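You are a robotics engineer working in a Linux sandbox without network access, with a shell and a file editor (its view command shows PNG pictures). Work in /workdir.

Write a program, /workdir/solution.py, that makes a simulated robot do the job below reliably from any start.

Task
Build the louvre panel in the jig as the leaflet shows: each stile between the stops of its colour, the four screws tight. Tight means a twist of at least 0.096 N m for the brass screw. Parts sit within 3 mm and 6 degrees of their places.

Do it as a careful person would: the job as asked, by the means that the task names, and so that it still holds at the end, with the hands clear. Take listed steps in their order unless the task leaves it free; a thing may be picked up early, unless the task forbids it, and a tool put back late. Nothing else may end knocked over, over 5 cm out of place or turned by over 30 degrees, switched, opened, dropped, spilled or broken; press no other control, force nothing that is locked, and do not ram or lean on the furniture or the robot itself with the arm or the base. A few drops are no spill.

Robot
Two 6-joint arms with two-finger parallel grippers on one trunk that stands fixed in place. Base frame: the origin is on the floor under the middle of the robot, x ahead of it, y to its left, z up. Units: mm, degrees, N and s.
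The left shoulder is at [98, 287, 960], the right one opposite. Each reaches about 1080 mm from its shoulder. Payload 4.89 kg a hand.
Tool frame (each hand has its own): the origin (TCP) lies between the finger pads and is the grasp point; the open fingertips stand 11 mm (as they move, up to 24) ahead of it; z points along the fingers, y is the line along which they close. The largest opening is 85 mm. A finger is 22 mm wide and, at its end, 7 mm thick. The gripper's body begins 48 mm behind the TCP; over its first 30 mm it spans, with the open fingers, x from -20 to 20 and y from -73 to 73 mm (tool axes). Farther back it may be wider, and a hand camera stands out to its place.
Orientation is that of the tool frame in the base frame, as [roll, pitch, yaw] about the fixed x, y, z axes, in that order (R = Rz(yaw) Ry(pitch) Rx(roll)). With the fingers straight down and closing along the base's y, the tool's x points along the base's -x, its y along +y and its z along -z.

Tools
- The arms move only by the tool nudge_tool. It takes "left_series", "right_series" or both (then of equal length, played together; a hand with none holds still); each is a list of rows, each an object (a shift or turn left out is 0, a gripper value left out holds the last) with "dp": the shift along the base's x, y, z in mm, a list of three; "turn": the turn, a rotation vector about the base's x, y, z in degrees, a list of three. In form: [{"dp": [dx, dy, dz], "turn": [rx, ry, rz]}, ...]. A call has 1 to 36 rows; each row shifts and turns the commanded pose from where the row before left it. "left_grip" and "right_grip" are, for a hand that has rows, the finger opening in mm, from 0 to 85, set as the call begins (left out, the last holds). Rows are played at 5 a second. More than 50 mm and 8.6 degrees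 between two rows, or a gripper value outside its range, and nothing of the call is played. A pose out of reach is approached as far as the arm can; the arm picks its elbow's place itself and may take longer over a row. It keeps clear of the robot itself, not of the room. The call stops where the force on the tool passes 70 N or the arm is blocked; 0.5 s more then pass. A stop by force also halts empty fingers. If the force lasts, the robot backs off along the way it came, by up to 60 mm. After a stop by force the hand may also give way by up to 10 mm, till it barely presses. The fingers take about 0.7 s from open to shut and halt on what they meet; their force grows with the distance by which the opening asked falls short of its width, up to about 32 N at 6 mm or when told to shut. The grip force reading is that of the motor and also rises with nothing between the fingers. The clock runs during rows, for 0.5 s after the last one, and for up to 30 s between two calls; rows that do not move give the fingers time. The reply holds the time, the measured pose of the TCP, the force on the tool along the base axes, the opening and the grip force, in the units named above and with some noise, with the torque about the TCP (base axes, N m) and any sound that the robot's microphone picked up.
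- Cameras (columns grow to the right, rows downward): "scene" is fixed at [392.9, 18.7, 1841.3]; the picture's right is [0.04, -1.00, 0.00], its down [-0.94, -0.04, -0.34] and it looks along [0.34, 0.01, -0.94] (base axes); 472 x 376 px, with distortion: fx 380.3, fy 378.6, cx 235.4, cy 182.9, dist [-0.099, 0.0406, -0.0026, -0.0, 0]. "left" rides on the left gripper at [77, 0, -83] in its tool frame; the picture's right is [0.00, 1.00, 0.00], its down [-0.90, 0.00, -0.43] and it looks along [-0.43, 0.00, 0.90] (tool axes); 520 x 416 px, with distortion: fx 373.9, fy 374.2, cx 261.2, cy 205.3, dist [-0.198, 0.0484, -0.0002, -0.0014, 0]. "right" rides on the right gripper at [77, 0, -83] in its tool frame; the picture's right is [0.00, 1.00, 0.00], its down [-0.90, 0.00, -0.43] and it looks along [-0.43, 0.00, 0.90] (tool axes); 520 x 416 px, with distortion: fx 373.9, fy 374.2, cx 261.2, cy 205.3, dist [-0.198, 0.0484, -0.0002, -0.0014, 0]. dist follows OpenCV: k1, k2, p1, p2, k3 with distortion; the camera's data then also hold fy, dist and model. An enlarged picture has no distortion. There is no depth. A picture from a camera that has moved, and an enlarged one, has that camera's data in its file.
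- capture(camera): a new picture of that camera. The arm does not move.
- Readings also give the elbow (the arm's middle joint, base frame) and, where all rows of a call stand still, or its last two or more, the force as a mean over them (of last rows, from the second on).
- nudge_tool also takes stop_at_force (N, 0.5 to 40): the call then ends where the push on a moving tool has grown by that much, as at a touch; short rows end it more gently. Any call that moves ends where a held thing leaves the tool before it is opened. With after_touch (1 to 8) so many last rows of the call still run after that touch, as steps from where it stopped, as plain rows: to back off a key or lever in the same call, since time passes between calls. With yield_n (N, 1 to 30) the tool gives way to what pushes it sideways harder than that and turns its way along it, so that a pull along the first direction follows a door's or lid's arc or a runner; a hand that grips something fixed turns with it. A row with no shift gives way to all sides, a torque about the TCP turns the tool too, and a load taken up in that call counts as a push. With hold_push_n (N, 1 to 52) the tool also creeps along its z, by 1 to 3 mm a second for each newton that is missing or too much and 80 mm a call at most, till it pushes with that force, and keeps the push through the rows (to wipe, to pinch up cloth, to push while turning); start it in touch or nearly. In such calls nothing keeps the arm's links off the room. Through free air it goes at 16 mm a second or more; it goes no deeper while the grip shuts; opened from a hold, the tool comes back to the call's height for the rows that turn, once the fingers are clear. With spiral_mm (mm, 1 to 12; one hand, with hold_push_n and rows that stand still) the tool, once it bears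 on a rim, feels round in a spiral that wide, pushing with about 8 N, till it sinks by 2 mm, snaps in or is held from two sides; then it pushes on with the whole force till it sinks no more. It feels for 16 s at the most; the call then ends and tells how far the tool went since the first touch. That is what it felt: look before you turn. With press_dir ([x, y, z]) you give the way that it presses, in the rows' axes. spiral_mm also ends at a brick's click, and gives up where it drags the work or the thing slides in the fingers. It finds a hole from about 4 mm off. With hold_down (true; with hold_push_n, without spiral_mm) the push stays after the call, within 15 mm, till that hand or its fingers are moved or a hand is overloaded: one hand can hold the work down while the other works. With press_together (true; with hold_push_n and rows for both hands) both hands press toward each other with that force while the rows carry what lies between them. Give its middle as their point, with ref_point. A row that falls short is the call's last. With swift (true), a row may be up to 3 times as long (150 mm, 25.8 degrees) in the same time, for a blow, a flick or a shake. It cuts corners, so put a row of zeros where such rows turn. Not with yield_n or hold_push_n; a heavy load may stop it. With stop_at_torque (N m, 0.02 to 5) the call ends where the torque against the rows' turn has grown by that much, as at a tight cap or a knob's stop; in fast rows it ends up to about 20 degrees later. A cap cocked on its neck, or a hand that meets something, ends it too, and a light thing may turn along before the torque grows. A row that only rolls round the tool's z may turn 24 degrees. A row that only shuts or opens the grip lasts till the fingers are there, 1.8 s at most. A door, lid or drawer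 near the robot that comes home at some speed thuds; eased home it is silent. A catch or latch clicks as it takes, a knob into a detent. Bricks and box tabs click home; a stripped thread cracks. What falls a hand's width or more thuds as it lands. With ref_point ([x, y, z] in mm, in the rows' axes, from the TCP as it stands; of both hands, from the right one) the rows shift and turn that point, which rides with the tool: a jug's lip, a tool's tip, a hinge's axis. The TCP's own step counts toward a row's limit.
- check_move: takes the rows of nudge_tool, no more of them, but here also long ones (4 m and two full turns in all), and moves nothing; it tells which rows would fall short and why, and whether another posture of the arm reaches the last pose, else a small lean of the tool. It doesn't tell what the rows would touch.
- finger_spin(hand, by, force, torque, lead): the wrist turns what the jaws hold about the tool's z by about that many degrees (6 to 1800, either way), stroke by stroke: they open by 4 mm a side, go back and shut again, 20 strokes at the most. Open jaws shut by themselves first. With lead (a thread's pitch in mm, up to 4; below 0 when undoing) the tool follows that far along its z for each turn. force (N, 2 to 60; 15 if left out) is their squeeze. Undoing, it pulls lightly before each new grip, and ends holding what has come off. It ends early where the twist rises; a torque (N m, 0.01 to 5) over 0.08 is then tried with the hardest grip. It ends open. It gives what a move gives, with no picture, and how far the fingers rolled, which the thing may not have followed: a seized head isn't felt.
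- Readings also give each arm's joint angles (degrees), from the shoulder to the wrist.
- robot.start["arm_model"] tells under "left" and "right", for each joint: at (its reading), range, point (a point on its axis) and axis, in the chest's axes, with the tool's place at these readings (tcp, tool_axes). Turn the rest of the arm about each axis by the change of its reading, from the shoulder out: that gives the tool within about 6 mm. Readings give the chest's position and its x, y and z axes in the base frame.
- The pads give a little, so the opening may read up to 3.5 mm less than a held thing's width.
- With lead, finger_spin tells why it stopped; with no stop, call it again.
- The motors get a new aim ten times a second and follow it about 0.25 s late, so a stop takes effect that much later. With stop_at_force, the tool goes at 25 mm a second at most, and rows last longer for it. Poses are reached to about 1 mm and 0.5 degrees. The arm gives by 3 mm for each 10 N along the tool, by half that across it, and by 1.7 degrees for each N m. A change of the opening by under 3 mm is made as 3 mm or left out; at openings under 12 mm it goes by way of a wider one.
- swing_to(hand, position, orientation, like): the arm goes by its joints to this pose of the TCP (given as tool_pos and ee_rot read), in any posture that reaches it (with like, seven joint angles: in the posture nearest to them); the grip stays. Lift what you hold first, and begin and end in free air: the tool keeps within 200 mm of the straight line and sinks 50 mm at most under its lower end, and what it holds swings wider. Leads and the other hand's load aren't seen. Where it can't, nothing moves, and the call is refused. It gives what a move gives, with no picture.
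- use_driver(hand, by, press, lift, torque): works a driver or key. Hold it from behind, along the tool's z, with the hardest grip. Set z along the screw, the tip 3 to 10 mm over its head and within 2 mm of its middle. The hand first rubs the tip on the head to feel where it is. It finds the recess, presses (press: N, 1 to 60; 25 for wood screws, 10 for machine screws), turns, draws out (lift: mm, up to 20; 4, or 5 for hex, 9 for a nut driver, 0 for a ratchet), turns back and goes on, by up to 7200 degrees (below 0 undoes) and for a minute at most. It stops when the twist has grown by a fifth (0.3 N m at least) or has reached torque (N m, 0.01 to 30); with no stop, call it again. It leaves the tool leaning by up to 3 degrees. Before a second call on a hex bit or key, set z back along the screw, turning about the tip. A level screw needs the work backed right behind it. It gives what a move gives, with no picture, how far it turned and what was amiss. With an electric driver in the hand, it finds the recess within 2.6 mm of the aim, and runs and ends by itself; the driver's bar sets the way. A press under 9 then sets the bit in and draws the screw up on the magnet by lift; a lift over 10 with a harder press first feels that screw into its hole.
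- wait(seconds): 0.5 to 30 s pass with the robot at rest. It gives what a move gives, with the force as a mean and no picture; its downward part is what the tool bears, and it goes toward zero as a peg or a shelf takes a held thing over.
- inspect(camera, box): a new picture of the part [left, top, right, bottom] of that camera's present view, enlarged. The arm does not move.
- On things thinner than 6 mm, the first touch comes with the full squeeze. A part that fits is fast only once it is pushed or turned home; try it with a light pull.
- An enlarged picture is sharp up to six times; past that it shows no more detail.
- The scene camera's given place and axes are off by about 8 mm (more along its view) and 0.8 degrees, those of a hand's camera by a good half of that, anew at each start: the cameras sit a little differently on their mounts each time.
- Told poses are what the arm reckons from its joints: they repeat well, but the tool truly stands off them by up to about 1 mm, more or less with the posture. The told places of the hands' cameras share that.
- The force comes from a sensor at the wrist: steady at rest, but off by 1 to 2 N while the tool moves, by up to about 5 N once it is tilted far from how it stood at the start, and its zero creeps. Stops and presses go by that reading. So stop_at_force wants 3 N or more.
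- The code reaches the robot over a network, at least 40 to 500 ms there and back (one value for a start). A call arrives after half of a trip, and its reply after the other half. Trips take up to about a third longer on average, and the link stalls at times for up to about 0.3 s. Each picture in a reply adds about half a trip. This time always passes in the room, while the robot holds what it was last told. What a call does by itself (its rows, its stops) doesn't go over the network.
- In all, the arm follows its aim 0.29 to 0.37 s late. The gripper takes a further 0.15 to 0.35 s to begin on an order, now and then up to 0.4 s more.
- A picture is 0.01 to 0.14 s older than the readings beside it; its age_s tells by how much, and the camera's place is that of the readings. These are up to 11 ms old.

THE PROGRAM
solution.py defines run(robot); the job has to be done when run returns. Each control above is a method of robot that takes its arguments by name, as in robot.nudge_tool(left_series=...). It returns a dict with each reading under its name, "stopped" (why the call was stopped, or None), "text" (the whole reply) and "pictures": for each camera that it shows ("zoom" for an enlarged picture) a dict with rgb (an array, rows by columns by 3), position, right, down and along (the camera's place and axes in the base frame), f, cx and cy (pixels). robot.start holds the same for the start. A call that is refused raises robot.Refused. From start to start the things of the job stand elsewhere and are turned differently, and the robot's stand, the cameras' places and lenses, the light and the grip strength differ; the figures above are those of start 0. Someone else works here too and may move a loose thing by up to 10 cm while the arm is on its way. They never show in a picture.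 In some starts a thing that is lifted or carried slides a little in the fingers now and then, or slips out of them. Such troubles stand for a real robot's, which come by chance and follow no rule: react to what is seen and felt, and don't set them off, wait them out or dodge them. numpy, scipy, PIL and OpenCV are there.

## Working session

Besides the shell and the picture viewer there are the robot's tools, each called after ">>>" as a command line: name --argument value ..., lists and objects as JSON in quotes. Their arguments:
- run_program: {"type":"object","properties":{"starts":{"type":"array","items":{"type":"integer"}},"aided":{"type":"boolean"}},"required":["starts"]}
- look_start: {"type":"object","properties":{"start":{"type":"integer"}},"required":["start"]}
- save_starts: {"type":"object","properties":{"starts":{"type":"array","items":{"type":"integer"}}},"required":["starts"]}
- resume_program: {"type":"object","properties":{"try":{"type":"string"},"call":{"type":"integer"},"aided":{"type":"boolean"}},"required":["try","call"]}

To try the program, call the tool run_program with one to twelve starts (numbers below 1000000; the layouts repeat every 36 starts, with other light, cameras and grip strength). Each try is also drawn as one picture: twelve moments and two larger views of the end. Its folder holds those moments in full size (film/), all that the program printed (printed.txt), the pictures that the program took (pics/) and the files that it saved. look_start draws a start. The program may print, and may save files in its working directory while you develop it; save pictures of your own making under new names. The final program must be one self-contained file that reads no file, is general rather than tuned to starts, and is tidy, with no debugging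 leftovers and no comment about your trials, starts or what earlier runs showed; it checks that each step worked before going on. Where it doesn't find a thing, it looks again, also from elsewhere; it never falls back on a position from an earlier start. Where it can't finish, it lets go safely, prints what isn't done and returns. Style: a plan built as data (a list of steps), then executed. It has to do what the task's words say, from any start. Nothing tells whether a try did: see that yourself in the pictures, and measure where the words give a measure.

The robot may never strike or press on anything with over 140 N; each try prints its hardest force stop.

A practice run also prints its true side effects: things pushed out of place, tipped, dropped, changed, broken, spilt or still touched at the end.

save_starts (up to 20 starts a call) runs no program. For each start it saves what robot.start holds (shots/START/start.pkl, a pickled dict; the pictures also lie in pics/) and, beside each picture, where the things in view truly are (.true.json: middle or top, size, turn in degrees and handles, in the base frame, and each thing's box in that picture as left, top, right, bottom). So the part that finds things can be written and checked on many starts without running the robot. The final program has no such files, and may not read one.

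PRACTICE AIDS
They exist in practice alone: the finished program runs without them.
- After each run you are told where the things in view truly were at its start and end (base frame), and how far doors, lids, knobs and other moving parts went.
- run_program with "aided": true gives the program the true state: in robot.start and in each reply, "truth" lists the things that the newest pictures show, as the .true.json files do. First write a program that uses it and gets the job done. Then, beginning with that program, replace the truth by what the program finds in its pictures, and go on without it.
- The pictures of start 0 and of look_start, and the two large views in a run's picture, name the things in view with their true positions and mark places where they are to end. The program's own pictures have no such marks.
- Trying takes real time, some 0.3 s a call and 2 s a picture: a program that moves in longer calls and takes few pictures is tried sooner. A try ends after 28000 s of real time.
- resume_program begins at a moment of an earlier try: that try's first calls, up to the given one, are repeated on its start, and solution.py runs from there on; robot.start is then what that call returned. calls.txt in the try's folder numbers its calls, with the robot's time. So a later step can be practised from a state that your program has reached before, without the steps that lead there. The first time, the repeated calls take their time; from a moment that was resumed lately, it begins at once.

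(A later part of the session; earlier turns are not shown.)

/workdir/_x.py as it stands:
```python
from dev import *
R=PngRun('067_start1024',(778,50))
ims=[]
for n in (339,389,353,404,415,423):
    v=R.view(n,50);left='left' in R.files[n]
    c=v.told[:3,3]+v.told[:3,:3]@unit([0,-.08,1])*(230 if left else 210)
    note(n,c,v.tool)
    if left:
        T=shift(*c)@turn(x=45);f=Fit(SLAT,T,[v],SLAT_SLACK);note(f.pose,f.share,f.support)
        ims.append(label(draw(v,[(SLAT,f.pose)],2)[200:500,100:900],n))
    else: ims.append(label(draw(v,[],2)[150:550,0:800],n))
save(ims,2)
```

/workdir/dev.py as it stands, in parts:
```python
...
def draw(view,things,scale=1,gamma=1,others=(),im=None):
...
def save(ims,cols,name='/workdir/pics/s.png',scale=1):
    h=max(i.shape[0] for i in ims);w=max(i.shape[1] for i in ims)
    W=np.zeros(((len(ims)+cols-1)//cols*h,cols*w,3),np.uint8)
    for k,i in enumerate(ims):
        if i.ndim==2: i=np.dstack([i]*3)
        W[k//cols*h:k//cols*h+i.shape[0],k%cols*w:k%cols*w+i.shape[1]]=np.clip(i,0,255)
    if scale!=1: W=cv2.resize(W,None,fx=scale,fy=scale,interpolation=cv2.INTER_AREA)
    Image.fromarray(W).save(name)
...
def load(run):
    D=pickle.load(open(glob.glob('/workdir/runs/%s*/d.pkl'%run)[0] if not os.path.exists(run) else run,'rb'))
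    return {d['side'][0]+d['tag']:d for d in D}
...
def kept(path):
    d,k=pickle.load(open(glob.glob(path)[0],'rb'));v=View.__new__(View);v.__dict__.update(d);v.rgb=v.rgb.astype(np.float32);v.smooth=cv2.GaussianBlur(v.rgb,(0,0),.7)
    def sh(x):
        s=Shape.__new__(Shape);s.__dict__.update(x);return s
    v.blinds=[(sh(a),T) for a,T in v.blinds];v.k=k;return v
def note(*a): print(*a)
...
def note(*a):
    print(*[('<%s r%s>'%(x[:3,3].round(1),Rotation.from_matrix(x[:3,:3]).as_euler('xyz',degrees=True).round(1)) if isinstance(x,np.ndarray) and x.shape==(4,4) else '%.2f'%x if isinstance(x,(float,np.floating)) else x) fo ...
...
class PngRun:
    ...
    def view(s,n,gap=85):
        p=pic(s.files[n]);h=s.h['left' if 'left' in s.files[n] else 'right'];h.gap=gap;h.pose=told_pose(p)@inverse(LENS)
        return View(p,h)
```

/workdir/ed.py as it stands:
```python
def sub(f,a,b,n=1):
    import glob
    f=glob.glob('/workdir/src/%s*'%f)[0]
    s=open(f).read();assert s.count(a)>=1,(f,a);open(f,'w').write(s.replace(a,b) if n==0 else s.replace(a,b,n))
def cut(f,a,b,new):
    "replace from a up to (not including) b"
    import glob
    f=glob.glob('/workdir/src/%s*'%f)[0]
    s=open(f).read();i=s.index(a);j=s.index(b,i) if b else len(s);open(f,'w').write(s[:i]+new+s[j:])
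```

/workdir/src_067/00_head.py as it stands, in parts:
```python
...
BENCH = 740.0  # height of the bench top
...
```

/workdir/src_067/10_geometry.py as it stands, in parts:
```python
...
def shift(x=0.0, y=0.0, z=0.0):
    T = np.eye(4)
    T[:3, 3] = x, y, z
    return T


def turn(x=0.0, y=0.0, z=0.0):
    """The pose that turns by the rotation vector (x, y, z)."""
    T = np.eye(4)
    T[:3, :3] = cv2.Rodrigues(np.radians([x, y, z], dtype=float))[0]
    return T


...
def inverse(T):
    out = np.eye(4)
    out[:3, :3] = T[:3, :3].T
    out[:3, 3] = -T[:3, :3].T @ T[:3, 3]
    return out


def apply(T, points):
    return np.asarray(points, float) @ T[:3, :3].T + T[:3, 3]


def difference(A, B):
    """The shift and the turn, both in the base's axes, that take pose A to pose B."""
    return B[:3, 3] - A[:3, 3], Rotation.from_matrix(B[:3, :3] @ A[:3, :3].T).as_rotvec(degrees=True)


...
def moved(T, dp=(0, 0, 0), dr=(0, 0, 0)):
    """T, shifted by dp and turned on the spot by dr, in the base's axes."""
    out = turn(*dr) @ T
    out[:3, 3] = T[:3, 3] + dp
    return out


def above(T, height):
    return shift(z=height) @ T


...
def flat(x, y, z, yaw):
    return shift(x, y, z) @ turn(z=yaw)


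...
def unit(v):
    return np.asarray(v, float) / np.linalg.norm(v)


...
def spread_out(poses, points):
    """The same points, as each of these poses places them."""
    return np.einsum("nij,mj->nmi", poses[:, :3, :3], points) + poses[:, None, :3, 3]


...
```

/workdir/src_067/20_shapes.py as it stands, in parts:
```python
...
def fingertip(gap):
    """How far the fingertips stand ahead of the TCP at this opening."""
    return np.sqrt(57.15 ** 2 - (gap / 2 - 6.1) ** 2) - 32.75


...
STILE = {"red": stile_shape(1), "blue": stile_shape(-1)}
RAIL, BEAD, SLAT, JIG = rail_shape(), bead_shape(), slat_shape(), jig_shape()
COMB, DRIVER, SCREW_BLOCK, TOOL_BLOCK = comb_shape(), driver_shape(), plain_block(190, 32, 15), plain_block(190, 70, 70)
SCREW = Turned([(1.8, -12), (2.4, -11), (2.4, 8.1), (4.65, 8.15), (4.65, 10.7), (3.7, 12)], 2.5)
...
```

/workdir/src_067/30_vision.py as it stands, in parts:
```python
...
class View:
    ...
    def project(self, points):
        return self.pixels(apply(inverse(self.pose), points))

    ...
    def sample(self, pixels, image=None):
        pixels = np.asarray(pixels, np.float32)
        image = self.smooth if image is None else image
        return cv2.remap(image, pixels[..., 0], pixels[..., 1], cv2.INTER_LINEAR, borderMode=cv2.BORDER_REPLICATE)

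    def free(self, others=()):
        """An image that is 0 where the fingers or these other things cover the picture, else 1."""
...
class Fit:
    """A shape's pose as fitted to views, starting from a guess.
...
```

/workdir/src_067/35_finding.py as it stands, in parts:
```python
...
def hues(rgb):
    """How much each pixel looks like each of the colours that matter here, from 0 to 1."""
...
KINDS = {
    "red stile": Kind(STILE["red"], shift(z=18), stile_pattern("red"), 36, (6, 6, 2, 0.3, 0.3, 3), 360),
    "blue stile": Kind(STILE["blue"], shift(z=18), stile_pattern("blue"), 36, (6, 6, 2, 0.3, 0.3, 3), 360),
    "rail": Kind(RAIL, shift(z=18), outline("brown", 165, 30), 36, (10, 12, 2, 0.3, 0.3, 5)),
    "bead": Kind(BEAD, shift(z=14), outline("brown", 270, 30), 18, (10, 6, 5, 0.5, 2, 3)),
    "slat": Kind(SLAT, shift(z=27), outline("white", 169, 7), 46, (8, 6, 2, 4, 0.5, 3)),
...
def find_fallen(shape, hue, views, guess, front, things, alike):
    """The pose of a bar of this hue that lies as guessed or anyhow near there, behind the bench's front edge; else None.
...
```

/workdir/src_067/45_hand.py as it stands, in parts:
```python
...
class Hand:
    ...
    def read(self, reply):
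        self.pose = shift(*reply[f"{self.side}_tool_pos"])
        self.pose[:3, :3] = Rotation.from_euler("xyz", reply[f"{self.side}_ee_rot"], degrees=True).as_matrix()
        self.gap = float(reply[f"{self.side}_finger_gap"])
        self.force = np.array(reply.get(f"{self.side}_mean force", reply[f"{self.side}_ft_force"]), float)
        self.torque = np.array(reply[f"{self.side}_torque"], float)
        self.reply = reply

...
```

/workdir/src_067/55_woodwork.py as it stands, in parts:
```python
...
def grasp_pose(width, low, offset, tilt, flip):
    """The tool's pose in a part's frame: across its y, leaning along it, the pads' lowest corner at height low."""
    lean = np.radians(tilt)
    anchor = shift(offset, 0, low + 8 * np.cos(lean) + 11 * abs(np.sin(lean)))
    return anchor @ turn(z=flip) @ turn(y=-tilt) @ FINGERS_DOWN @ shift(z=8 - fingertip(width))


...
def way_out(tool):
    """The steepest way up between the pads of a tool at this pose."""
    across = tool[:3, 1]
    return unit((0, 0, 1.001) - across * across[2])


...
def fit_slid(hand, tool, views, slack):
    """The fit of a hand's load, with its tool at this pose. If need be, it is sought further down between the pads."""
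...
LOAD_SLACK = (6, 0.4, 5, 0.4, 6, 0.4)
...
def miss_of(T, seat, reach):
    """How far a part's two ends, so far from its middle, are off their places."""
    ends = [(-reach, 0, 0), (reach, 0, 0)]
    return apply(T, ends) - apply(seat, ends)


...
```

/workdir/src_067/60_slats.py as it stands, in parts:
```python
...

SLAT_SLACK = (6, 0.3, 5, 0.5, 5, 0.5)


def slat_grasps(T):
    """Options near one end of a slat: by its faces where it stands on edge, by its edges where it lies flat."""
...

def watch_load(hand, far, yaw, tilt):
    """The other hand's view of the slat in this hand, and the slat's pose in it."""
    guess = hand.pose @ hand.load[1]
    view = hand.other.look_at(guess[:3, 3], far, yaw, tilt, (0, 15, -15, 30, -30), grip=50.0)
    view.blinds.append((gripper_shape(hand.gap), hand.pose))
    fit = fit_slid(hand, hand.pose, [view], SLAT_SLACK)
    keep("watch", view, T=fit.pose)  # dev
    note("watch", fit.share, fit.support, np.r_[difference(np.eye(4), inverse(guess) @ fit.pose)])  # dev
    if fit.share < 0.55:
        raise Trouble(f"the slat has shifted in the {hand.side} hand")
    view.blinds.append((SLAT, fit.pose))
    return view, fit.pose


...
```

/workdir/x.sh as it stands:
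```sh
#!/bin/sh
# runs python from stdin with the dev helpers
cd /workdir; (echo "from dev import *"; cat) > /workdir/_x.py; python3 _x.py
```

View /workdir/pics/s.png

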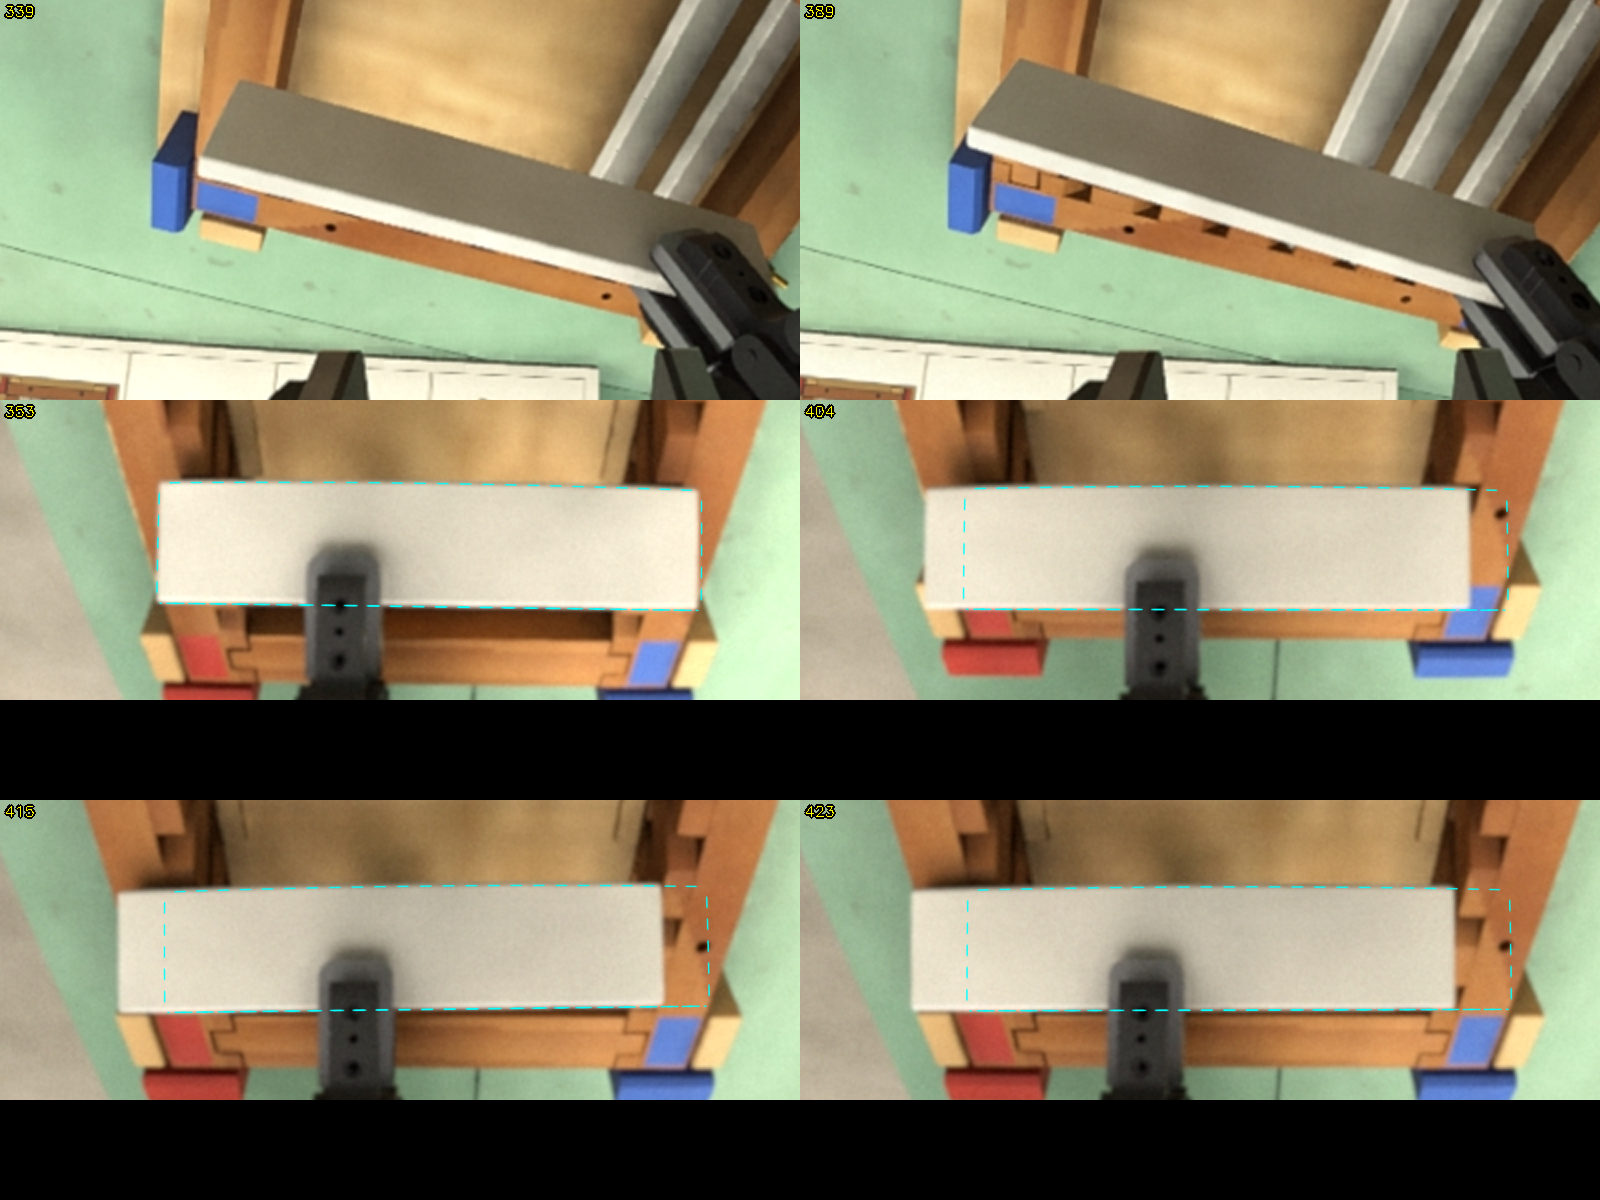

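```bash
cd /workdir && cat > slid.py <<'E'
from dev import *
import collections
old=fit_slid
def new(hand, tool, views, slack):
    shape, held = hand.load
    best = Fit(shape, tool @ held, views, slack)
    pinch, up = tool @ shift(z=fingertip(hand.gap) - 5), way_out(tool)
    sags = [moved(pinch, -sag * up, swing * tool[:3, 1]) @ inverse(pinch) @ tool @ held
            for sag in np.arange(5) * slack[2] for swing in (0, -8, 8, -16, 16)]
    def better(guesses):
        fit = max((Fit(shape, T, views, slack) for T in guesses), key=lambda fit: fit.share + fit.support)
        return fit if fit.share + fit.support > best.share + best.support + GAIN else best
    if shape is not SCREW:
        best = better(best.pose @ shift(x) for x in (-16, -8, 8, 16))
    if best.share < 0.5 or (best.support < 0.7 and shape is not SCREW):
        best = better(sags)
        best = better(best.pose @ shift(x) for x in (-16, -8, 8, 16))
    return best
GAIN=.25
if __name__=='__main__':
  rng=np.random.default_rng(0);res=collections.defaultdict(list)
  fs=sorted(glob.glob('runs/06[4-6]*/v*_watch_*'))[::4] if sys.argv[1]=='w' else [f for f in sorted(glob.glob('runs/06[4-6]*/v*_load_*')) if not 'screw' in f and not 'driver' in f][::3]
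  for f in fs:
    v=kept(f);T=v.k['T']
    if 'watch' in f: shape,tool=SLAT,v.blinds[-1][1];key='sight' if abs(T[2,2]-.707)<.1 and abs(T[0,0])>.99 else 'meet'
    else:
        key=os.path.basename(f).split('_')[2];shape={'red':STILE['red'],'blue':STILE['blue'],'rail':RAIL,'bead':BEAD}[key];tool=v.tool
    for mode in(0,1):
        a=rng.uniform(0,6.28);r=rng.uniform(5,10)*mode;pinch=tool@shift(z=18)
        G=pinch@shift(r*np.cos(a),0,r*np.sin(a))@turn(y=rng.choice([-1,1])*rng.uniform(3,5)*mode)@inverse(pinch)@T
        h=types.SimpleNamespace(load=(shape,inverse(tool)@G),gap=7 if shape is SLAT else 30)
        if shape is not SLAT: v.blinds[1]=(shape,G)
        e=[]
        for fn in(old,new):
            fit=fn(h,tool,[v],SLAT_SLACK if shape is SLAT else LOAD_SLACK);e+=[np.abs(miss_of(fit.pose,T,80)).max()]
        res[key,mode].append(e)
        if e[1]>2: print(f[5:],mode,np.round(e,1),np.r_[difference(np.eye(4),inverse(T)@fit.pose)],round(fit.share,2),round(fit.support,2))
  for k,e in sorted(res.items()): print(k,len(e),(np.array(e)>2).sum(0))
E
(time python3 slid.py w > /tmp/w.txt) 2>&1 | grep real & python3 slid.py l > /tmp/l.txt; wait; tail -30 /tmp/w.txt; tail -40 /tmp/l.txt
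```

```text
real	1m29.112s
065_start1008/v0464_watch_55.pkl 1 [1.2 9.8] [-9.76  0.05  0.01  0.08  0.02  0.07] 0.89 0.37
('meet', 0) 58 [0 0]
('meet', 1) 58 [10  0]
('sight', 0) 60 [0 0]
('sight', 1) 60 [7 1]
064_start318/v0157_load_rail_1_16.pkl 1 [9.2 9.2] [-9.24 -0.01  0.07  0.01 -0.1  -0.02] 1.0 1.0
064_start318/v0202_load_rail_2_22.pkl 0 [ 4.8 16. ] [-16.01  -0.01   0.04   0.    -0.03  -0.03] 1.0 1.0
064_start318/v0202_load_rail_2_22.pkl 1 [ 0.4 16.4] [-16.37  -0.01   0.04  -0.    -0.05  -0.03] 1.0 1.0
064_start320/v0200_load_rail_2_24.pkl 1 [ 2.9 17.2] [-17.23  -0.01  -0.21   0.01   0.41  -0.04] 0.95 0.86
064_start323/v0170_load_rail_1_20.pkl 1 [10.6  5.4] [-5.41 -0.    0.03 -0.   -0.03 -0.01] 1.0 1.0
064_start324/v0149_load_rail_1_15.pkl 1 [ 0.4 14.7] [-14.71  -0.02   0.14   0.01  -0.34  -0.03] 1.0 1.0
064_start324/v0218_load_rail_2_24.pkl 1 [5.8 5.8] [-5.84 -0.02  0.51 -0.   -0.56 -0.03] 0.95 0.83
064_start325/v0190_load_rail_1_24.pkl 0 [ 0.1 16. ] [-16.     0.04  -0.71  -0.     1.27   0.09] 1.0 1.0
064_start325/v0190_load_rail_1_24.pkl 1 [ 0.1 16. ] [-16.01   0.05  -0.74   0.     1.33   0.1 ] 1.0 1.0
064_start325/v0217_load_rail_1_27.pkl 1 [ 5.5 15.2] [-15.18  -0.    -0.    -0.     0.03   0.  ] 1.0 0.99
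064_start326/v0191_load_rail_1_23.pkl 1 [8.6 8.6] [ 8.48  3.42 -0.78 -0.01  0.68  3.09] 0.57 0.48
064_start327/v0206_load_rail_2_25.pkl 0 [ 0.9 16. ] [-16.     0.     0.01  -0.    -0.07   0.01] 1.0 1.0
064_start327/v0206_load_rail_2_25.pkl 1 [ 0.1 16. ] [-16.     0.     0.01  -0.    -0.06   0.01] 1.0 1.0
065_start1000/v0167_load_rail_1_20.pkl 1 [ 6.7 16.7] [-16.65  -0.01   0.01  -0.02  -0.    -0.03] 0.95 0.95
065_start1003/v0381_load_rail_2_70.pkl 1 [ 0.  19.8] [-19.83   0.    -0.02  -0.01  -0.02   0.  ] 0.98 0.93
065_start1007/v0198_load_rail_2_24.pkl 0 [ 0.4 16. ] [-15.98   0.09  -1.01  -0.02   2.01   0.18] 0.99 0.96
065_start1007/v0198_load_rail_2_24.pkl 1 [ 4.5 16.7] [-16.75   0.09  -0.98  -0.06   2.     0.2 ] 0.96 0.88
065_start1008/v0225_load_rail_2_30.pkl 1 [6.5 6.5] [-6.53  0.    0.13 -0.   -0.14  0.  ] 0.94 0.84
065_start1009/v0177_load_rail_2_19.pkl 1 [ 1.  18.5] [-18.53  -0.    -0.02  -0.01   0.05   0.  ] 1.0 1.0
065_start1011/v0382_load_rail_2_19.pkl 0 [ 0. 16.] [-16.    -0.     0.02  -0.     0.01   0.  ] 1.0 1.0
065_start1011/v0382_load_rail_2_19.pkl 1 [7.2 7.2] [-7.17  0.    0.07  0.   -0.02  0.  ] 1.0 1.0
066_start1011/v0175_load_rail_2_19.pkl 1 [6.2 9.8] [-9.81 -0.01 -0.03  0.01  0.01 -0.02] 1.0 1.0
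066_start1012/v0182_load_rail_2_19.pkl 1 [ 0.1 15.2] [-15.25   0.    -0.01   0.01   0.03  -0.  ] 1.0 1.0
066_start1012/v0558_load_bead_2_59.pkl 1 [10. 10.] [ 0.23 -0.44  4.34  0.04 -4.04 -0.39] 0.95 0.81
066_start1014/v0186_load_rail_1_19.pkl 0 [ 0. 16.] [16.   -0.   -0.04  0.   -0.06  0.  ] 0.87 0.84
066_start1014/v0186_load_rail_1_19.pkl 1 [11.2 16.3] [16.33  0.   -0.06  0.02  0.   -0.  ] 0.87 0.82
066_start1017/v0177_load_rail_1_23.pkl 1 [ 0.1 16.9] [-16.88   0.05   0.17  -0.01  -0.35   0.08] 0.99 0.99
066_start1018/v0145_load_rail_1_15.pkl 1 [ 1.5 16.2] [-16.24  -0.01  -0.22   0.     0.51  -0.03] 1.0 1.0
066_start1019/v0147_load_rail_1_15.pkl 0 [ 0.1 15.9] [-15.94   0.01  -0.02   0.02   0.06   0.02] 1.0 1.0
066_start1019/v0147_load_rail_1_15.pkl 1 [ 7.9 16. ] [-15.96   0.01  -0.01   0.02   0.05   0.02] 1.0 1.0
066_start1021/v0153_load_rail_1_15.pkl 0 [ 0. 16.] [-16.    -0.01  -0.15  -0.01   0.27  -0.  ] 1.0 1.0
066_start1021/v0153_load_rail_1_15.pkl 1 [ 0.4 16. ] [-16.03  -0.01  -0.16  -0.     0.28  -0.01] 1.0 1.0
('bead', 0) 20 [0 0]
('bead', 1) 20 [4 1]
('blue', 0) 3 [0 0]
('blue', 1) 3 [0 0]
('rail', 0) 41 [1 8]
('rail', 1) 41 [14 23]
('red', 0) 36 [0 0]
('red', 1) 36 [4 0]
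```

```bash
cd /workdir && python3 - <<'E'
s=open('slid.py').read()
i=s.index('def new');j=s.index("GAIN=.25")
s=s[:i]+'''def new(hand, tool, views, slack):
    best = old(hand, tool, views, slack)
    shape = hand.load[0]
    fits = [Fit(shape, best.pose @ shift(x), views, slack) for x in (-16, -8, 8, 16)]
    return max([best, *fits], key=lambda fit: fit.score + 1.5 * (fit is best))
'''+s[j:]
s=s.replace('[::4]','[::2]').replace("e[1]>2:","e[1]>2 and (key!='rail' or e[0]<2):").replace('rng.uniform(5,10)','rng.uniform(5,13)')
open('slid.py','w').write(s)
E
(time python3 slid.py w > /tmp/w.txt) 2>&1 | grep real & python3 slid.py l > /tmp/l.txt; wait; tail -30 /tmp/w.txt; tail -40 /tmp/l.txt
```

```text
real	3m9.673s
064_start318/v0282_watch_31.pkl 1 [10.1 14. ] [13.96 -0.03  0.12 -0.54 -0.04  0.09] 0.88 0.08
064_start318/v0327_watch_36.pkl 0 [0.3 8.1] [-8.1  -0.2   0.07 -0.92 -0.1   0.16] 0.94 0.4
064_start318/v0327_watch_36.pkl 1 [0.3 8.1] [-8.12 -0.21  0.07 -0.92 -0.13  0.19] 0.94 0.37
064_start318/v0375_watch_41.pkl 1 [8. 8.] [-8.03 -0.04  0.02 -0.36 -0.04  0.09] 0.93 0.66
064_start318/v0425_watch_46.pkl 1 [1.2 8.3] [-8.3  -0.18 -0.03 -0.7   0.08  0.05] 0.93 0.67
064_start318/v0473_watch_51.pkl 1 [8.4 8.4] [-8.37 -0.07  0.03 -0.43 -0.    0.08] 0.92 0.62
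064_start322/v0541_watch_66.pkl 1 [36.9 36.9] [  8.56   0.27 -36.53  -0.04   0.22   0.04] 0.44 0.44
064_start327/v0491_watch_54.pkl 1 [5. 5.] [-4.98 -0.13  0.07 -0.56 -0.05  0.05] 0.95 0.33
064_start344/v0228_watch_25.pkl 1 [2.9 6.9] [ 6.94  0.03  0.   -0.03  0.01 -0.03] 0.88 0.15
065_start1001/v0492_watch_55.pkl 1 [11.3 11.5] [-11.64  -0.01 -15.19   0.     0.51  -0.08] 0.43 0.41
065_start1002/v0254_watch_30.pkl 1 [5.2 5.8] [ 5.84  0.01  0.   -0.05  0.01 -0.02] 0.9 0.26
065_start1002/v0273_watch_32.pkl 1 [13.5 13.5] [  0.08  -0.02 -18.03   0.02  -0.74  -0.01] 0.31 0.22
065_start1002/v0366_watch_42.pkl 0 [ 0.3 13.1] [-13.14  -0.2   -0.06  -0.66   0.01   0.17] 0.97 0.86
065_start1002/v0366_watch_42.pkl 1 [ 0.3 13.1] [-13.14  -0.22  -0.08  -0.65   0.02   0.16] 0.97 0.86
065_start1009/v0358_watch_38.pkl 1 [7.8 7.8] [ 0.08  0.07 -7.79  0.01  0.04 -0.01] 0.43 0.41
065_start1011/v0592_watch_40.pkl 1 [13.3 12.7] [-12.67   0.     0.     0.06   0.    -0.03] 0.87 0.26
066_start1011/v0482_watch_50.pkl 1 [27.9 27.9] [ -1.88  -0.07 -39.07   0.01   0.13   0.04] 0.54 0.41
066_start1013/v0557_watch_66.pkl 1 [ 4.1 12.6] [-12.59   0.11   0.     0.02   0.01   0.02] 0.84 0.12
066_start1014/v0467_watch_48.pkl 1 [12.4  3.8] [-3.79 -0.11 -0.13 -0.17 -0.18  0.17] 0.93 0.27
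066_start1017/v0418_watch_49.pkl 1 [26.6 26.9] [-12.66   0.01 -37.96   0.1    0.28  -0.  ] 0.55 0.51
066_start1019/v0270_watch_29.pkl 1 [6.8 8.9] [ 8.91  0.08 -0.01  0.02 -0.   -0.04] 0.86 0.22
066_start1020/v0263_watch_34.pkl 1 [27.3 27.4] [-16.05   0.   -38.06   0.11   0.33  -0.01] 0.5 0.42
066_start1021/v0263_watch_28.pkl 1 [13.7  3. ] [-2.97 -0.14  0.06 -0.77 -0.21  0.27] 0.91 0.16
066_start1021/v0536_watch_58.pkl 1 [27.4 27.4] [  0.06  -0.1  -38.64  -0.01   0.07   0.03] 0.56 0.41
('meet', 0) 114 [0 2]
('meet', 1) 114 [34 11]
('sight', 0) 122 [0 0]
('sight', 1) 122 [47 11]
064_start318/v0084_load_red_stile_7.pkl 1 [13.7 13.7] [ 1.35 -0.11  6.12  0.02 -5.47  0.04] 0.87 0.85
064_start320/v0200_load_rail_2_24.pkl 1 [ 1.6 16.6] [-16.58  -0.02  -0.2    0.01   0.48  -0.03] 0.95 0.86
064_start324/v0194_load_rail_2_21.pkl 0 [0.3 2.9] [ 2.9   0.02  0.05  0.   -0.03  0.02] 0.89 0.67
064_start324/v0218_load_rail_2_24.pkl 0 [0.6 2.1] [ 2.05 -0.    0.32 -0.   -0.33  0.  ] 0.82 0.67
065_start1004/v0139_load_red_stile_15.pkl 1 [18.7  5.1] [-5.14 -0.05 -0.13 -0.01 -0.13  0.  ] 0.78 0.44
065_start1004/v0532_load_red_stile_66.pkl 1 [12.1 14.7] [14.68 -0.12 -1.13  0.04  0.68 -0.07] 0.8 0.4
066_start1014/v0157_load_rail_1_16.pkl 0 [0.  2.3] [-2.31  0.    0.05  0.01 -0.02 -0.01] 0.9 0.5
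066_start1014/v0186_load_rail_1_19.pkl 1 [ 1. 17.] [16.95  0.01 -0.04  0.02  0.06  0.  ] 0.93 0.85
066_start1019/v0147_load_rail_1_15.pkl 0 [0.1 8. ] [-8.    0.01 -0.04  0.02  0.04  0.02] 0.99 0.97
066_start1019/v0147_load_rail_1_15.pkl 1 [0.6 8. ] [-8.01  0.02 -0.03  0.02  0.02  0.03] 0.99 0.97
('bead', 0) 20 [0 0]
('bead', 1) 20 [8 0]
('blue', 0) 3 [0 0]
('blue', 1) 3 [0 0]
('rail', 0) 41 [1 5]
('rail', 1) 41 [19 12]
('red', 0) 36 [0 0]
('red', 1) 36 [11  3]
```

```bash
cd /workdir && python3 - <<'E'
s=open('slid.py').read()
i=s.index('def new');j=s.index("GAIN=.25")
s=s[:i]+'''def find_face(view, tool, held):
    """Of the poses to which a slat can slide between the pads, the one where its face shows as an even patch with a rim."""
    slides = np.array([shift(x, 0, z + 18) for x in range(-16, 17, 2) for z in range(-16, 17, 2)])
    swings = np.array([turn(y=swing) @ shift(z=-18) for swing in np.arange(-18, 18.1, 1.2)])
    poses = (tool @ slides[:, None] @ swings @ held).reshape(-1, 4, 4)
    y = 3.4 * np.sign(apply(inverse(tool @ held), view.pose[:3, 3])[1])
    ends = [[(s * x, y, z) for x in (86.5, 82, 60)] for s in (-1, 1) for z in range(-15, 16, 5)]
    sides = [[(x, y, s * z) for z in (21, 16.5, 0)] for s in (-1, 1) for x in range(-75, 76, 15)]
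    pixels = view.project(spread_out(poses, np.reshape(ends + sides, (-1, 3))))
    outer, inner, deep = np.moveaxis(view.sample(pixels).reshape(len(poses), -1, 3, 3), 2, 0)
    seen = view.sample(pixels, view.free()).reshape(len(poses), -1, 3).min(2)
    merits = np.linalg.norm(inner - outer, axis=2) ** 0.5 - np.linalg.norm(inner - deep, axis=2) ** 0.5
    return poses[np.argmax(np.sum(merits * seen, 1) / (seen.sum(1) + 1))]
def new(hand, tool, views, slack):
    return Fit(SLAT,find_face(views[0],tool,hand.load[1]),views,(2.5,.3,2.5,.5,2,.5))
'''+s[j:]
s=s.replace('[::2] if','[int(sys.argv[2])::3] if')
open('slid.py','w').write(s)
E
(time python3 slid.py w 0 > /tmp/w.txt) 2>&1 | grep real & python3 slid.py w 1 > /tmp/l.txt; wait; tail -30 /tmp/w.txt; tail -40 /tmp/l.txt
```

```text
real	2m51.107s
066_start1021/v0469_watch_52.pkl 1 [9.6 2.2] [-0.42  1.68 -1.06 -0.13 -0.61  0.92] 0.35 0.24
('meet', 0) 67 [0 0]
('meet', 1) 67 [28  1]
('sight', 0) 91 [0 0]
('sight', 1) 91 [35  0]
('meet', 0) 69 [0 0]
('meet', 1) 69 [26  0]
('sight', 0) 88 [0 0]
('sight', 1) 88 [23  0]
```

```bash
cd /workdir && python3 - <<'E'
from ed import *
s=open('slid.py').read()
f=s[s.index('def find_face'):s.index('def new')]
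sub('60','def watch_load(',f+'\n\ndef watch_load(')
sub('60','fit = fit_slid(hand, hand.pose, [view], SLAT_SLACK)','fit = Fit(SLAT, find_face(view, hand.pose, hand.load[1]), [view], (2.5, 0.3, 2.5, 0.5, 2, 0.5))')
sub('60','''SLAT_SLACK = (6, 0.3, 5, 0.5, 5, 0.5)


''','')
E
grep -n 'fit_slid\|SLAT_SLACK' src/*; ./x.sh <<'E'
R=PngRun('067_start1028',(828,-100));J=R.h['left'].jig
things=[(JIG,J),(STILE['red'],J@flat(-90,0,18,-90)),(STILE['blue'],J@flat(90,0,18,90)),(RAIL,J@flat(0,120,18,0)),(RAIL,J@flat(0,-120,18,0))]
alike=[(SLAT,J@flat(0,y,19,0)@turn(x=45)) for y in range(80,-60,-32)]
V=[R.view(n) for n in(631,634,637)]
comb=Fit(COMB,flat(764,182,BENCH,89),V,(8,8,0,0,0,4));note(comb.pose,comb.share)
things+=alike+[(COMB,comb.pose)]
T=find_fallen(SLAT,'white',V,flat(740,74,763,-9)@turn(x=90),600,things,alike);note(T)
v,w=R.view(640),R.view(644,47)
f=Fit(SLAT,T,[v],KINDS['slat'].slack,things);note(f.pose,f.share,f.support)
g=Fit(SLAT,f.pose,[w],(1.5,2,1,1,.3,1),things);note(g.pose,g.share,g.support)
g2=Fit(SLAT,T,[w],(1.5,2,1,1,.3,1),things);note(g2.pose,g2.share,g2.support)
h=Fit(SLAT,T,[*V,v,w],(3,3,3,5,2,2),things);note(h.pose,h.share,h.support)
note(w.tool,inverse(h.pose)@w.tool)
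save([draw(v,[(SLAT,f.pose)],2),draw(w,[(SLAT,g.pose)],2)],2)
E
```

```text
src/55_woodwork.py:100:def fit_slid(hand, tool, views, slack):
src/55_woodwork.py:116:    shape, fit = hand.load[0], fit_slid(hand, view.tool, [view], slack)
right 0.9278481012658227 [ 827.87 -100.68  752.  ]
left 0.8439450686641697 [ 827.81 -102.02  752.  ]
<[764.7 180.7 740. ] r[ 0.   0.  88.8]> 0.85
  fallen 1.00 <[733.   74.  758.7] r[  0.   0. 175.]> 0.40 -39.63 -39.55 -39.52 -39.84
  fallen 1.00 <[712.   74.  758.7] r[0. 0. 0.]> 0.21 -113.04 -114.12 -112.67 -113.44
  fallen 1.00 <[726.  81. 777.] r[  0. -13. 170.]> 0.36 -40.36 -39.86 -39.87 -40.00
  fallen 1.00 <[726.   74.  766.2] r[  0.    5.4 165. ]> 0.29 -81.20 -79.92 -80.17 -80.00
  fallen 1.00 <[712.   67.  765.6] r[  0.   5. 175.]> 0.34 -67.95 -68.20 -67.96 -68.13
  fallen 0.97 <[726.   74.  764.8] r[ 90.   -6.7 170. ]> 0.84 144.07 144.07 144.07 144.07
  fallen 0.95 <[705.   74.  765.4] r[ 90.   0. 175.]> 0.68 66.92 68.66 68.66 66.80
  fallen 0.93 <[712.   74.  765.4] r[90.  0.  0.]> 0.51 90.83 90.79 88.86 90.81
  fallen 0.92 <[698.  74. 764.] r[ 90.  -14.6   0. ]> 0.37 -52.77 -52.50 -52.31 -52.68
  fallen 0.91 <[691.  81. 764.] r[ 90.   14.6 170. ]> 0.47 -11.07 -9.51 -11.40 -9.09
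<[735.4  73.4 764.7] r[95.   4.9 -9.2]>
<[735.3  73.2 764.1] r[94.9  5.3 -9.2]> 1.00 1.00
<[735.4  73.  764.1] r[94.8  5.1 -9.1]> 1.00 1.00
<[735.4  73.  764.1] r[94.9  5.1 -9.1]> 1.00 1.00
<[735.4  73.1 764. ] r[94.3  5.1 -9.2]> 0.92 0.92
<[672.1  77.  841.1] r[175.4   2.6 170.2]> <[-69.7  71.4   0.9] r[ -90.3    0.  -172.3]>
```

View /workdir/pics/s.png

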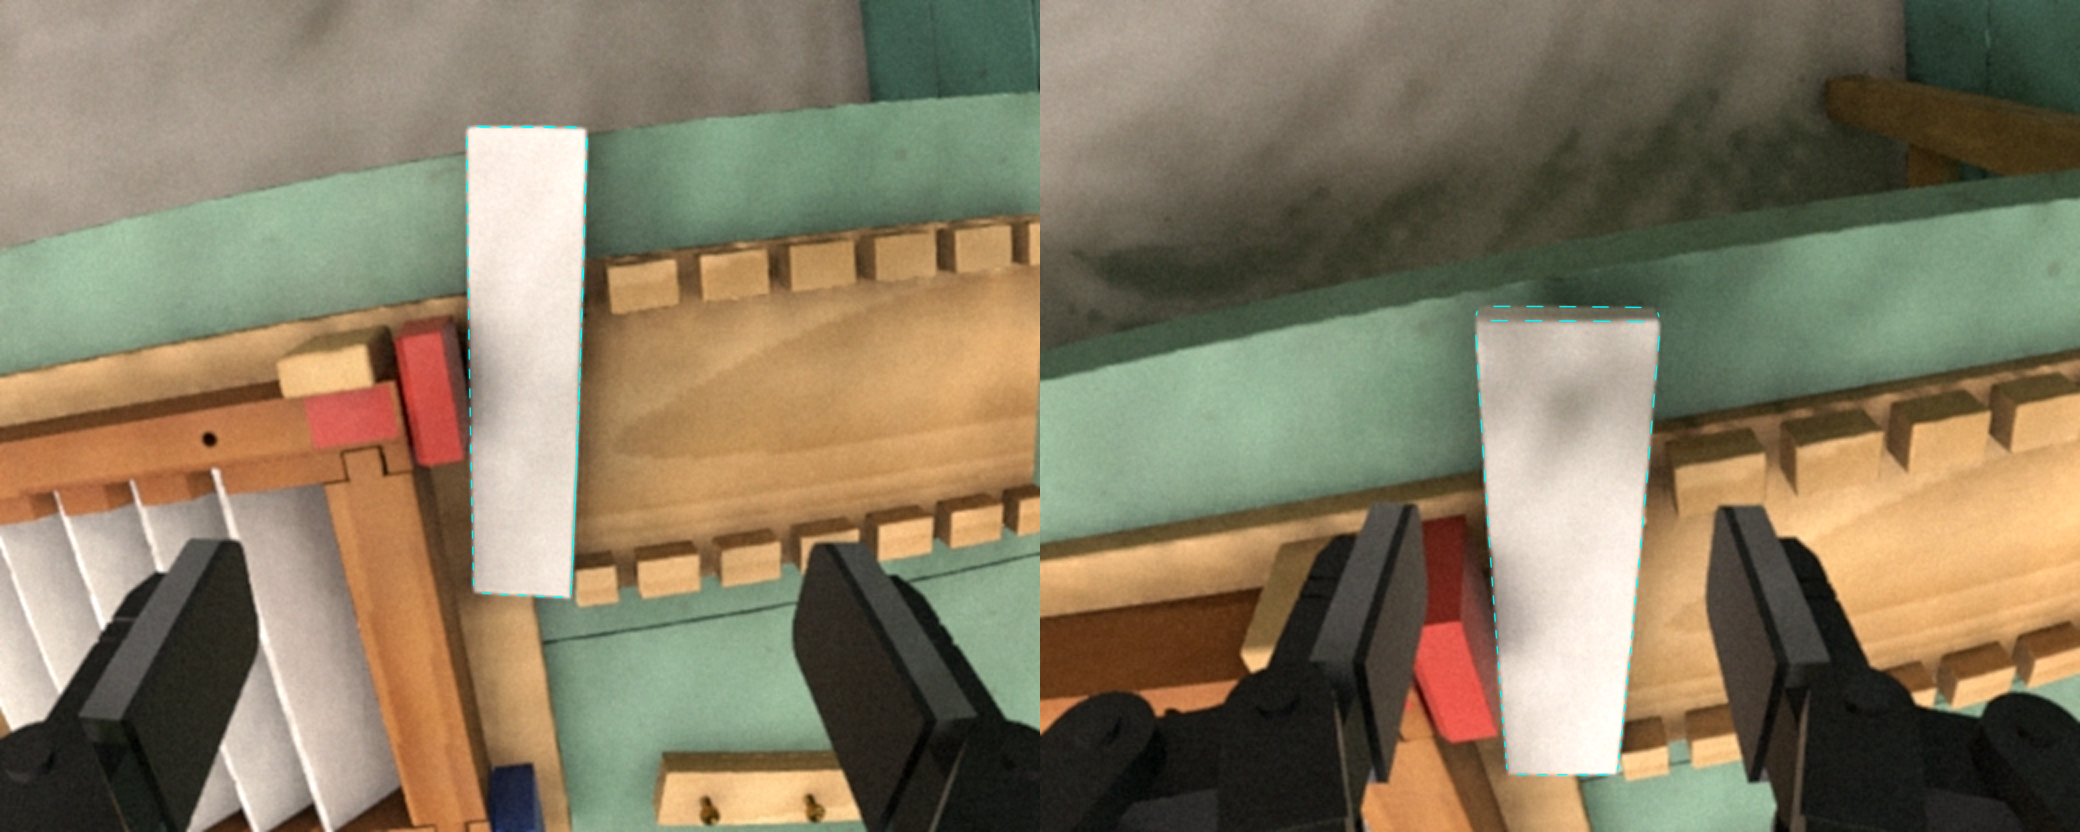

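```bash
cd /workdir && awk '$1>=560 && $1<=625' runs/067_start1028/calls.txt | awk '{printf "%s:%s:%s ",$1,$2,substr($4,1,1)}'; ./x.sh <<'E'
R=PngRun('067_start1028',(828,-100));J=R.h['left'].jig
note(R.h['left'].mount)
for n,far in((564,260),(596,340),(606,260),(631,340),(640,260),(677,340),(686,340)):
    v=R.view(n);note(n,v.told[:3,3]+v.told[:3,:3]@unit([0,-.08,1])*far)
f=Fit(SLAT,flat(763,134,767,-1),[R.view(564),R.view(568,17)],(4,4,2,2,.5,2));note(f.pose,inverse(f.pose)@R.view(568).tool)
for o in(-52,-60,-68): note(above(grasp_pose(7,18.5-20,o,30,0),50))
E
```

```text
560:988.5:w 561:992.3:n 562:995.6:n 563:996.6:w 564:996.7:c 565:999.9:n 566:1003.0:n 567:1004.0:w 568:1004.1:c 569:1006.4:n 570:1007.4:w 571:1007.5:c 572:1009.5:n 573:1010.5:w 574:1010.6:c 575:1019.2:n 576:1020.2:w 577:1020.3:c 578:1022.9:n 579:1024.0:w 580:1024.0:c 581:1026.7:n 582:1027.8:w 583:1027.8:c 584:1034.7:n 585:1035.7:w 586:1035.8:c 587:1037.8:n 588:1039.6:n 589:1040.6:w 590:1040.7:c 591:1041.8:w 592:1042.8:w 593:1046.0:n 594:1049.0:n 595:1050.1:w 596:1050.1:c 597:1052.7:n 598:1055.2:n 599:1057.6:n 600:1059.1:n 601:1061.5:n 602:1062.6:w 603:1062.7:c 604:1063.8:w 605:1064.9:w 606:1066.4:n 607:1067.9:n 608:1069.0:w 609:1069.0:c 610:1072.1:n 611:1075.6:n 612:1076.6:w 613:1076.7:c 614:1078.8:n 615:1079.9:w 616:1080.0:c 617:1082.0:n 618:1083.0:w 619:1083.1:c 620:1091.3:n 621:1092.4:w 622:1092.4:c 623:1094.5:n 624:1095.5:w 625:1095.5:c <[-1.3  3.2  5.9] r[ 0.2  0.3 -0.3]>
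564 [764.56 131.91 767.05]
596 [804.    32.21 769.74]
606 [785.77  65.18 760.5 ]
631 [784.21  64.51 769.66]
640 [721.78  74.59 764.47]
677 [ 829.23 -191.44  769.98]
686 [1079.14   22.91  769.41]
<[764.7 132.9 767.6] r[-0.4  0.  -1.2]> <[-75.9   0.3  75.3] r[180.   29.8 179.7]>
<[-60.2   0.   75.1] r[180.  30. 180.]>
<[-68.2   0.   75.1] r[180.  30. 180.]>
<[-76.2   0.   75.1] r[180.  30. 180.]>
```

```bash
cd /workdir && grep -n 'note(' src/50* src/35* | cut -c1-200; grep -h 'leaflet' runs/06[3-6]*/printed.txt | awk '{print $4}' | sort -n | head -5 | tr '\n' ' '; ./x.sh <<'E'
R=PngRun('067_start1028',(828,-100));J=R.h['right'].jig
def white(v,T): return hues(v.sample(v.project(apply(T,[(x,0,18.7) for x in range(-70,71,5)]))[None]))['white'].mean()
v=R.view(650)
things=[(JIG,J),(STILE['red'],J@flat(-90,0,18,-90)),(STILE['blue'],J@flat(90,0,18,90)),(RAIL,J@flat(0,120,18,0)),(RAIL,J@flat(0,-120,18,0))]
things+=[(SLAT,J@flat(0,y,19,0)@turn(x=45)) for y in range(80,-60,-32)]
for out in(0,10,20,30):
    f=Fit(SLAT,J@flat(0,-80,19,0)@turn(x=45)@shift(z=out),[v],(2,.5,5,1,2,.3),things);note(f.share,f.support,white(v,f.pose))
pos=[];neg=[]
for d in sorted(glob.glob('runs/06[3-6]*')):
    fs=sorted(glob.glob(d+'/v*_panel_*'))
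    for k in range(6):
        if not os.path.exists(d+'/ck_%02d.pkl'%(8+k)): continue
        c=ck(d+'/ck_%02d.pkl'%(8+k));f=[f for f in fs if int(os.path.basename(f)[1:5])<=c['calls']][-1];v=kept(f);T=c['poses']['slat %d'%(k+1)]
        pos.append((white(v,T),f))
        if k<5: neg.append((max(white(v,shift(y=-32)@T@shift(z=o)) for o in(-4,0,10,20,30)),f))
print(len(pos),sorted(pos)[:5],sorted(neg)[-5:])
E
```

```text
src/50_shop.py:57:        note("leaflet", score, foot)  # dev
src/50_shop.py:70:        note("calibrated", hand.side, hand.mount, hand.jig, quality)  # dev
src/50_shop.py:93:                note("found", group[row], found[column])  # dev
src/50_shop.py:113:            note("tool block", fit.share, fit.pose)  # dev
src/50_shop.py:140:                note("HUNT", name, centre, pose)  # dev
src/35_finding.py:241:            note("  fallen", scores[k] / 16 / len(views), poses[k] @ R, first.share, *[fit.score for fit in fits[-4:]])  # dev
0.75 0.77 0.79 0.81 0.83 0.21 0.21 0.00
0.55 0.49 0.00
0.56 0.51 0.00
0.32 0.31 0.00
276 [(np.float32(1.0), 'runs/063_start301/v0314_panel_42.pkl'), (np.float32(1.0), 'runs/063_start301/v0365_panel_47.pkl'), (np.float32(1.0), 'runs/063_start301/v0415_panel_52.pkl'), (np.float32(1.0), 'runs/063_start301/v0465_panel_57.pkl'), (np.float32(1.0), 'runs/063_start301/v0514_panel_62.pkl')] [(np.float32(0.0), 'runs/066_start1021/v0241_panel_25.pkl'), (np.float32(0.0), 'runs/066_start1021/v0291_panel_30.pkl'), (np.float32(0.0), 'runs/066_start1021/v0357_panel_36.pkl'), (np.float32(0.0), 'runs/066_start1021/v0407_panel_41.pkl'), (np.float32(0.0), 'runs/066_start1021/v0499_panel_54.pkl')]
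```

```bash
cd /workdir && sed -n '/^def find_fallen/,/^def bead_way/p' src/35*; sed -n '/def hunt/,/def locate/p' src/50*; sed -n '/^def slat_in_grooves/,$p' src/60*; sed -n '/def refit/,/def qualms/p' src/45*; grep -n 'find_fallen\|\.hunt' *.py | grep -v '^solution\|^final\|^_x' | head
```

```text
def find_fallen(shape, hue, views, guess, front, things, alike):
    """The pose of a bar of this hue that lies as guessed or anyhow near there, behind the bench's front edge; else None.

    Things that are alike in hue are known already."""
    fits = [Fit(shape, guess, views, FALLEN_SLACK / 2, things)]
    for R in (np.eye(4), turn(x=90)):
        size = np.abs(shape.size @ R[:3, :3])
        poses, lines = resting_poses(size, things, guess[:3, 3])
        scores = np.where(poses[:, 0, 3] > front, 0, -np.inf)
        for view in views:
            signs = view.free() * (hues(view.rgb)[hue] * (1.1 + 0.9 * view.free(alike)) - 1)
            pixels = view.project(lines).reshape(-1, 37 * 16, 2)
            signs = view.sample(pixels, cv2.GaussianBlur(signs, (0, 0), 1 + size[1] / 5)) * view.inside(pixels)
            scores += signs.reshape(len(poses), -1).sum(1)
        for _ in range(5):
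            k = scores.argmax()
            first = max((Fit(shape, poses[k] @ R @ turn(x=roll), views, FALLEN_SLACK, things) for roll in (0, -22, 22)),
                        key=lambda fit: fit.score)
            fits += [Fit(shape, first.pose @ half, views, FALLEN_SLACK / 2, things) for half in HALF_TURNS]
            note("  fallen", scores[k] / 16 / len(views), poses[k] @ R, first.share, *[fit.score for fit in fits[-4:]])  # dev
            scores[np.linalg.norm(lines - lines[k], axis=2).max(1) < 22] = -np.inf
    fits = [fit for fit in fits if fit.share > 0.55 and lies_clear(shape, fit.pose, things)]
    return max(fits, key=lambda fit: fit.score).pose if fits else None


def bead_way_round(T, view):
    def hunt(self, hand, name, overview):
        """Finds a part that may have fallen and lie anyhow: where it was last, else where its colour shows."""
        world, shape = self.world, kind_of(name).shape
        hue, family = ("white", SLATS) if name in SLATS else ("brown", WOODWORK)
        last = [T for T in (world.poses.pop(name, None), world.lost.get(name)) if T is not None]
        alike = [(world.shapes[other], world.poses[other]) for other in family if other in world.poses]
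        plan = Plan(overview, 20, self.spot(20, 200 * SIDE[hand.side]), (240, 460), 4.0, alike)
        patches = plan.scan(outline(hue, 130, 12, 16), range(0, 180, 10), 2, 100.0)
        searched = []
        for T in [*last, *(T for score, T in patches if score > 0.2)]:
            centre = np.r_[T[:2, 3], BENCH + 30]
            if all(np.linalg.norm(centre - spot) > 70 for spot in searched):
                searched.append(centre)
                views = [hand.look_at(centre, 340, heading(hand.side, centre) + yaw, 24) for yaw in (-50, 0, 50)]
                pose = find_fallen(shape, hue, views, T, self.spot(-170, 0)[0], world.on_bench(), alike)
                [keep("hunt " + name, view, T=pose, centre=centre, world=dict(world.poses)) for view in views]  # dev
                note("HUNT", name, centre, pose)  # dev
                if pose is not None:
                    world.lost[name] = pose
                    return world.put(name, shape, pose)
        raise Trouble(f"the {name} is not to be seen")

    def locate(self, hand, name, survey):
def slat_in_grooves(shop, name, place):
    """Looks for a slat in the grooves. Tells how far its ends are off their places, or None if there is none."""
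    world = shop.world
    shop.park(shop.left)
    view = view_panel(shop, min(apply(inverse(shop.right.jig), place[:3, 3])[1] - 45, 0) + (0, -20, 20)[shop.tries % 3])
    fits = [Fit(SLAT, place @ shift(z=out), [view], (2, 0.5, 5, 1, 2, 0.3), world.things(skip=(name,)))
            for out in (0, 10, 20, 30)]
    fit = max(fits, key=lambda fit: fit.share - 0.1 * (fit is not fits[0]))
    note("MISS", name, np.array([fit.share for fit in fits]), miss_of(fit.pose, place, 80).ravel())  # dev
    if fit.share < 0.55 or abs((inverse(place) @ fit.pose)[1, 3]) > 2.5:
        return None
    world.put(name, SLAT, fit.pose)
    return miss_of(fit.pose, place, 80)


def fit_slat(shop, name, y, depth):
    def place():
        return between_stiles(shop, y, 19) @ turn(x=45)

    held = name in (shop.left.held, shop.right.held)
    miss = slat_in_grooves(shop, name, place()) if shop.tries and not held else None
    if miss is not None:
        push_slat(shop, place(), np.linalg.norm(miss, axis=1).max())
    else:
        if not held:
            shop.park(shop.right)
            pick_slat(shop, name)
        if shop.right.held != name:
            hand_over(shop, depth)
        out = enter_slat(shop, place())
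        shop.world.lost[name] = place()
        push_slat(shop, place(), out)
    miss = slat_in_grooves(shop, name, place())
    if miss is None or miss[:, 2].max() > 1.8 or np.linalg.norm(miss, axis=1).max() > 3.5:
        raise Trouble("the slat is not home")
    shop.seated.add(name)
    def refit(self, name, views, slack):
        """Brings a thing's pose up to date. Tells whether it is still about where it was."""
        shape = self.shapes[name]
        fit = Fit(shape, self.poses[name], views, slack, self.things(skip=(name,)))
        note("refit", name, fit.share, fit.support, fit.pose, np.r_[difference(self.poses[name], fit.pose)])  # dev
        brass = shape is SCREW and fit.share > 0.3 and brassiness(views[0], fit.pose, 0) > 0.6  # its edges fade in dim light
        if not brass and (fit.share < 0.55 or (fit.share < 0.8 and fit.support < 0.35)):
            return False
        self.poses[name] = fit.pose
        for floor in (BENCH, PLATE):
            z = floor - shape.low[:, 2].min()
            if abs(fit.pose[2, 3] - z) < 2.5 and tilt_of(fit.pose) < 1.0 and shape.size[2] > 12:
                self.poses[name] = flat(*fit.pose[:2, 3], z, yaw_of(fit.pose))
        return True

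    def qualms(self, poses):
```

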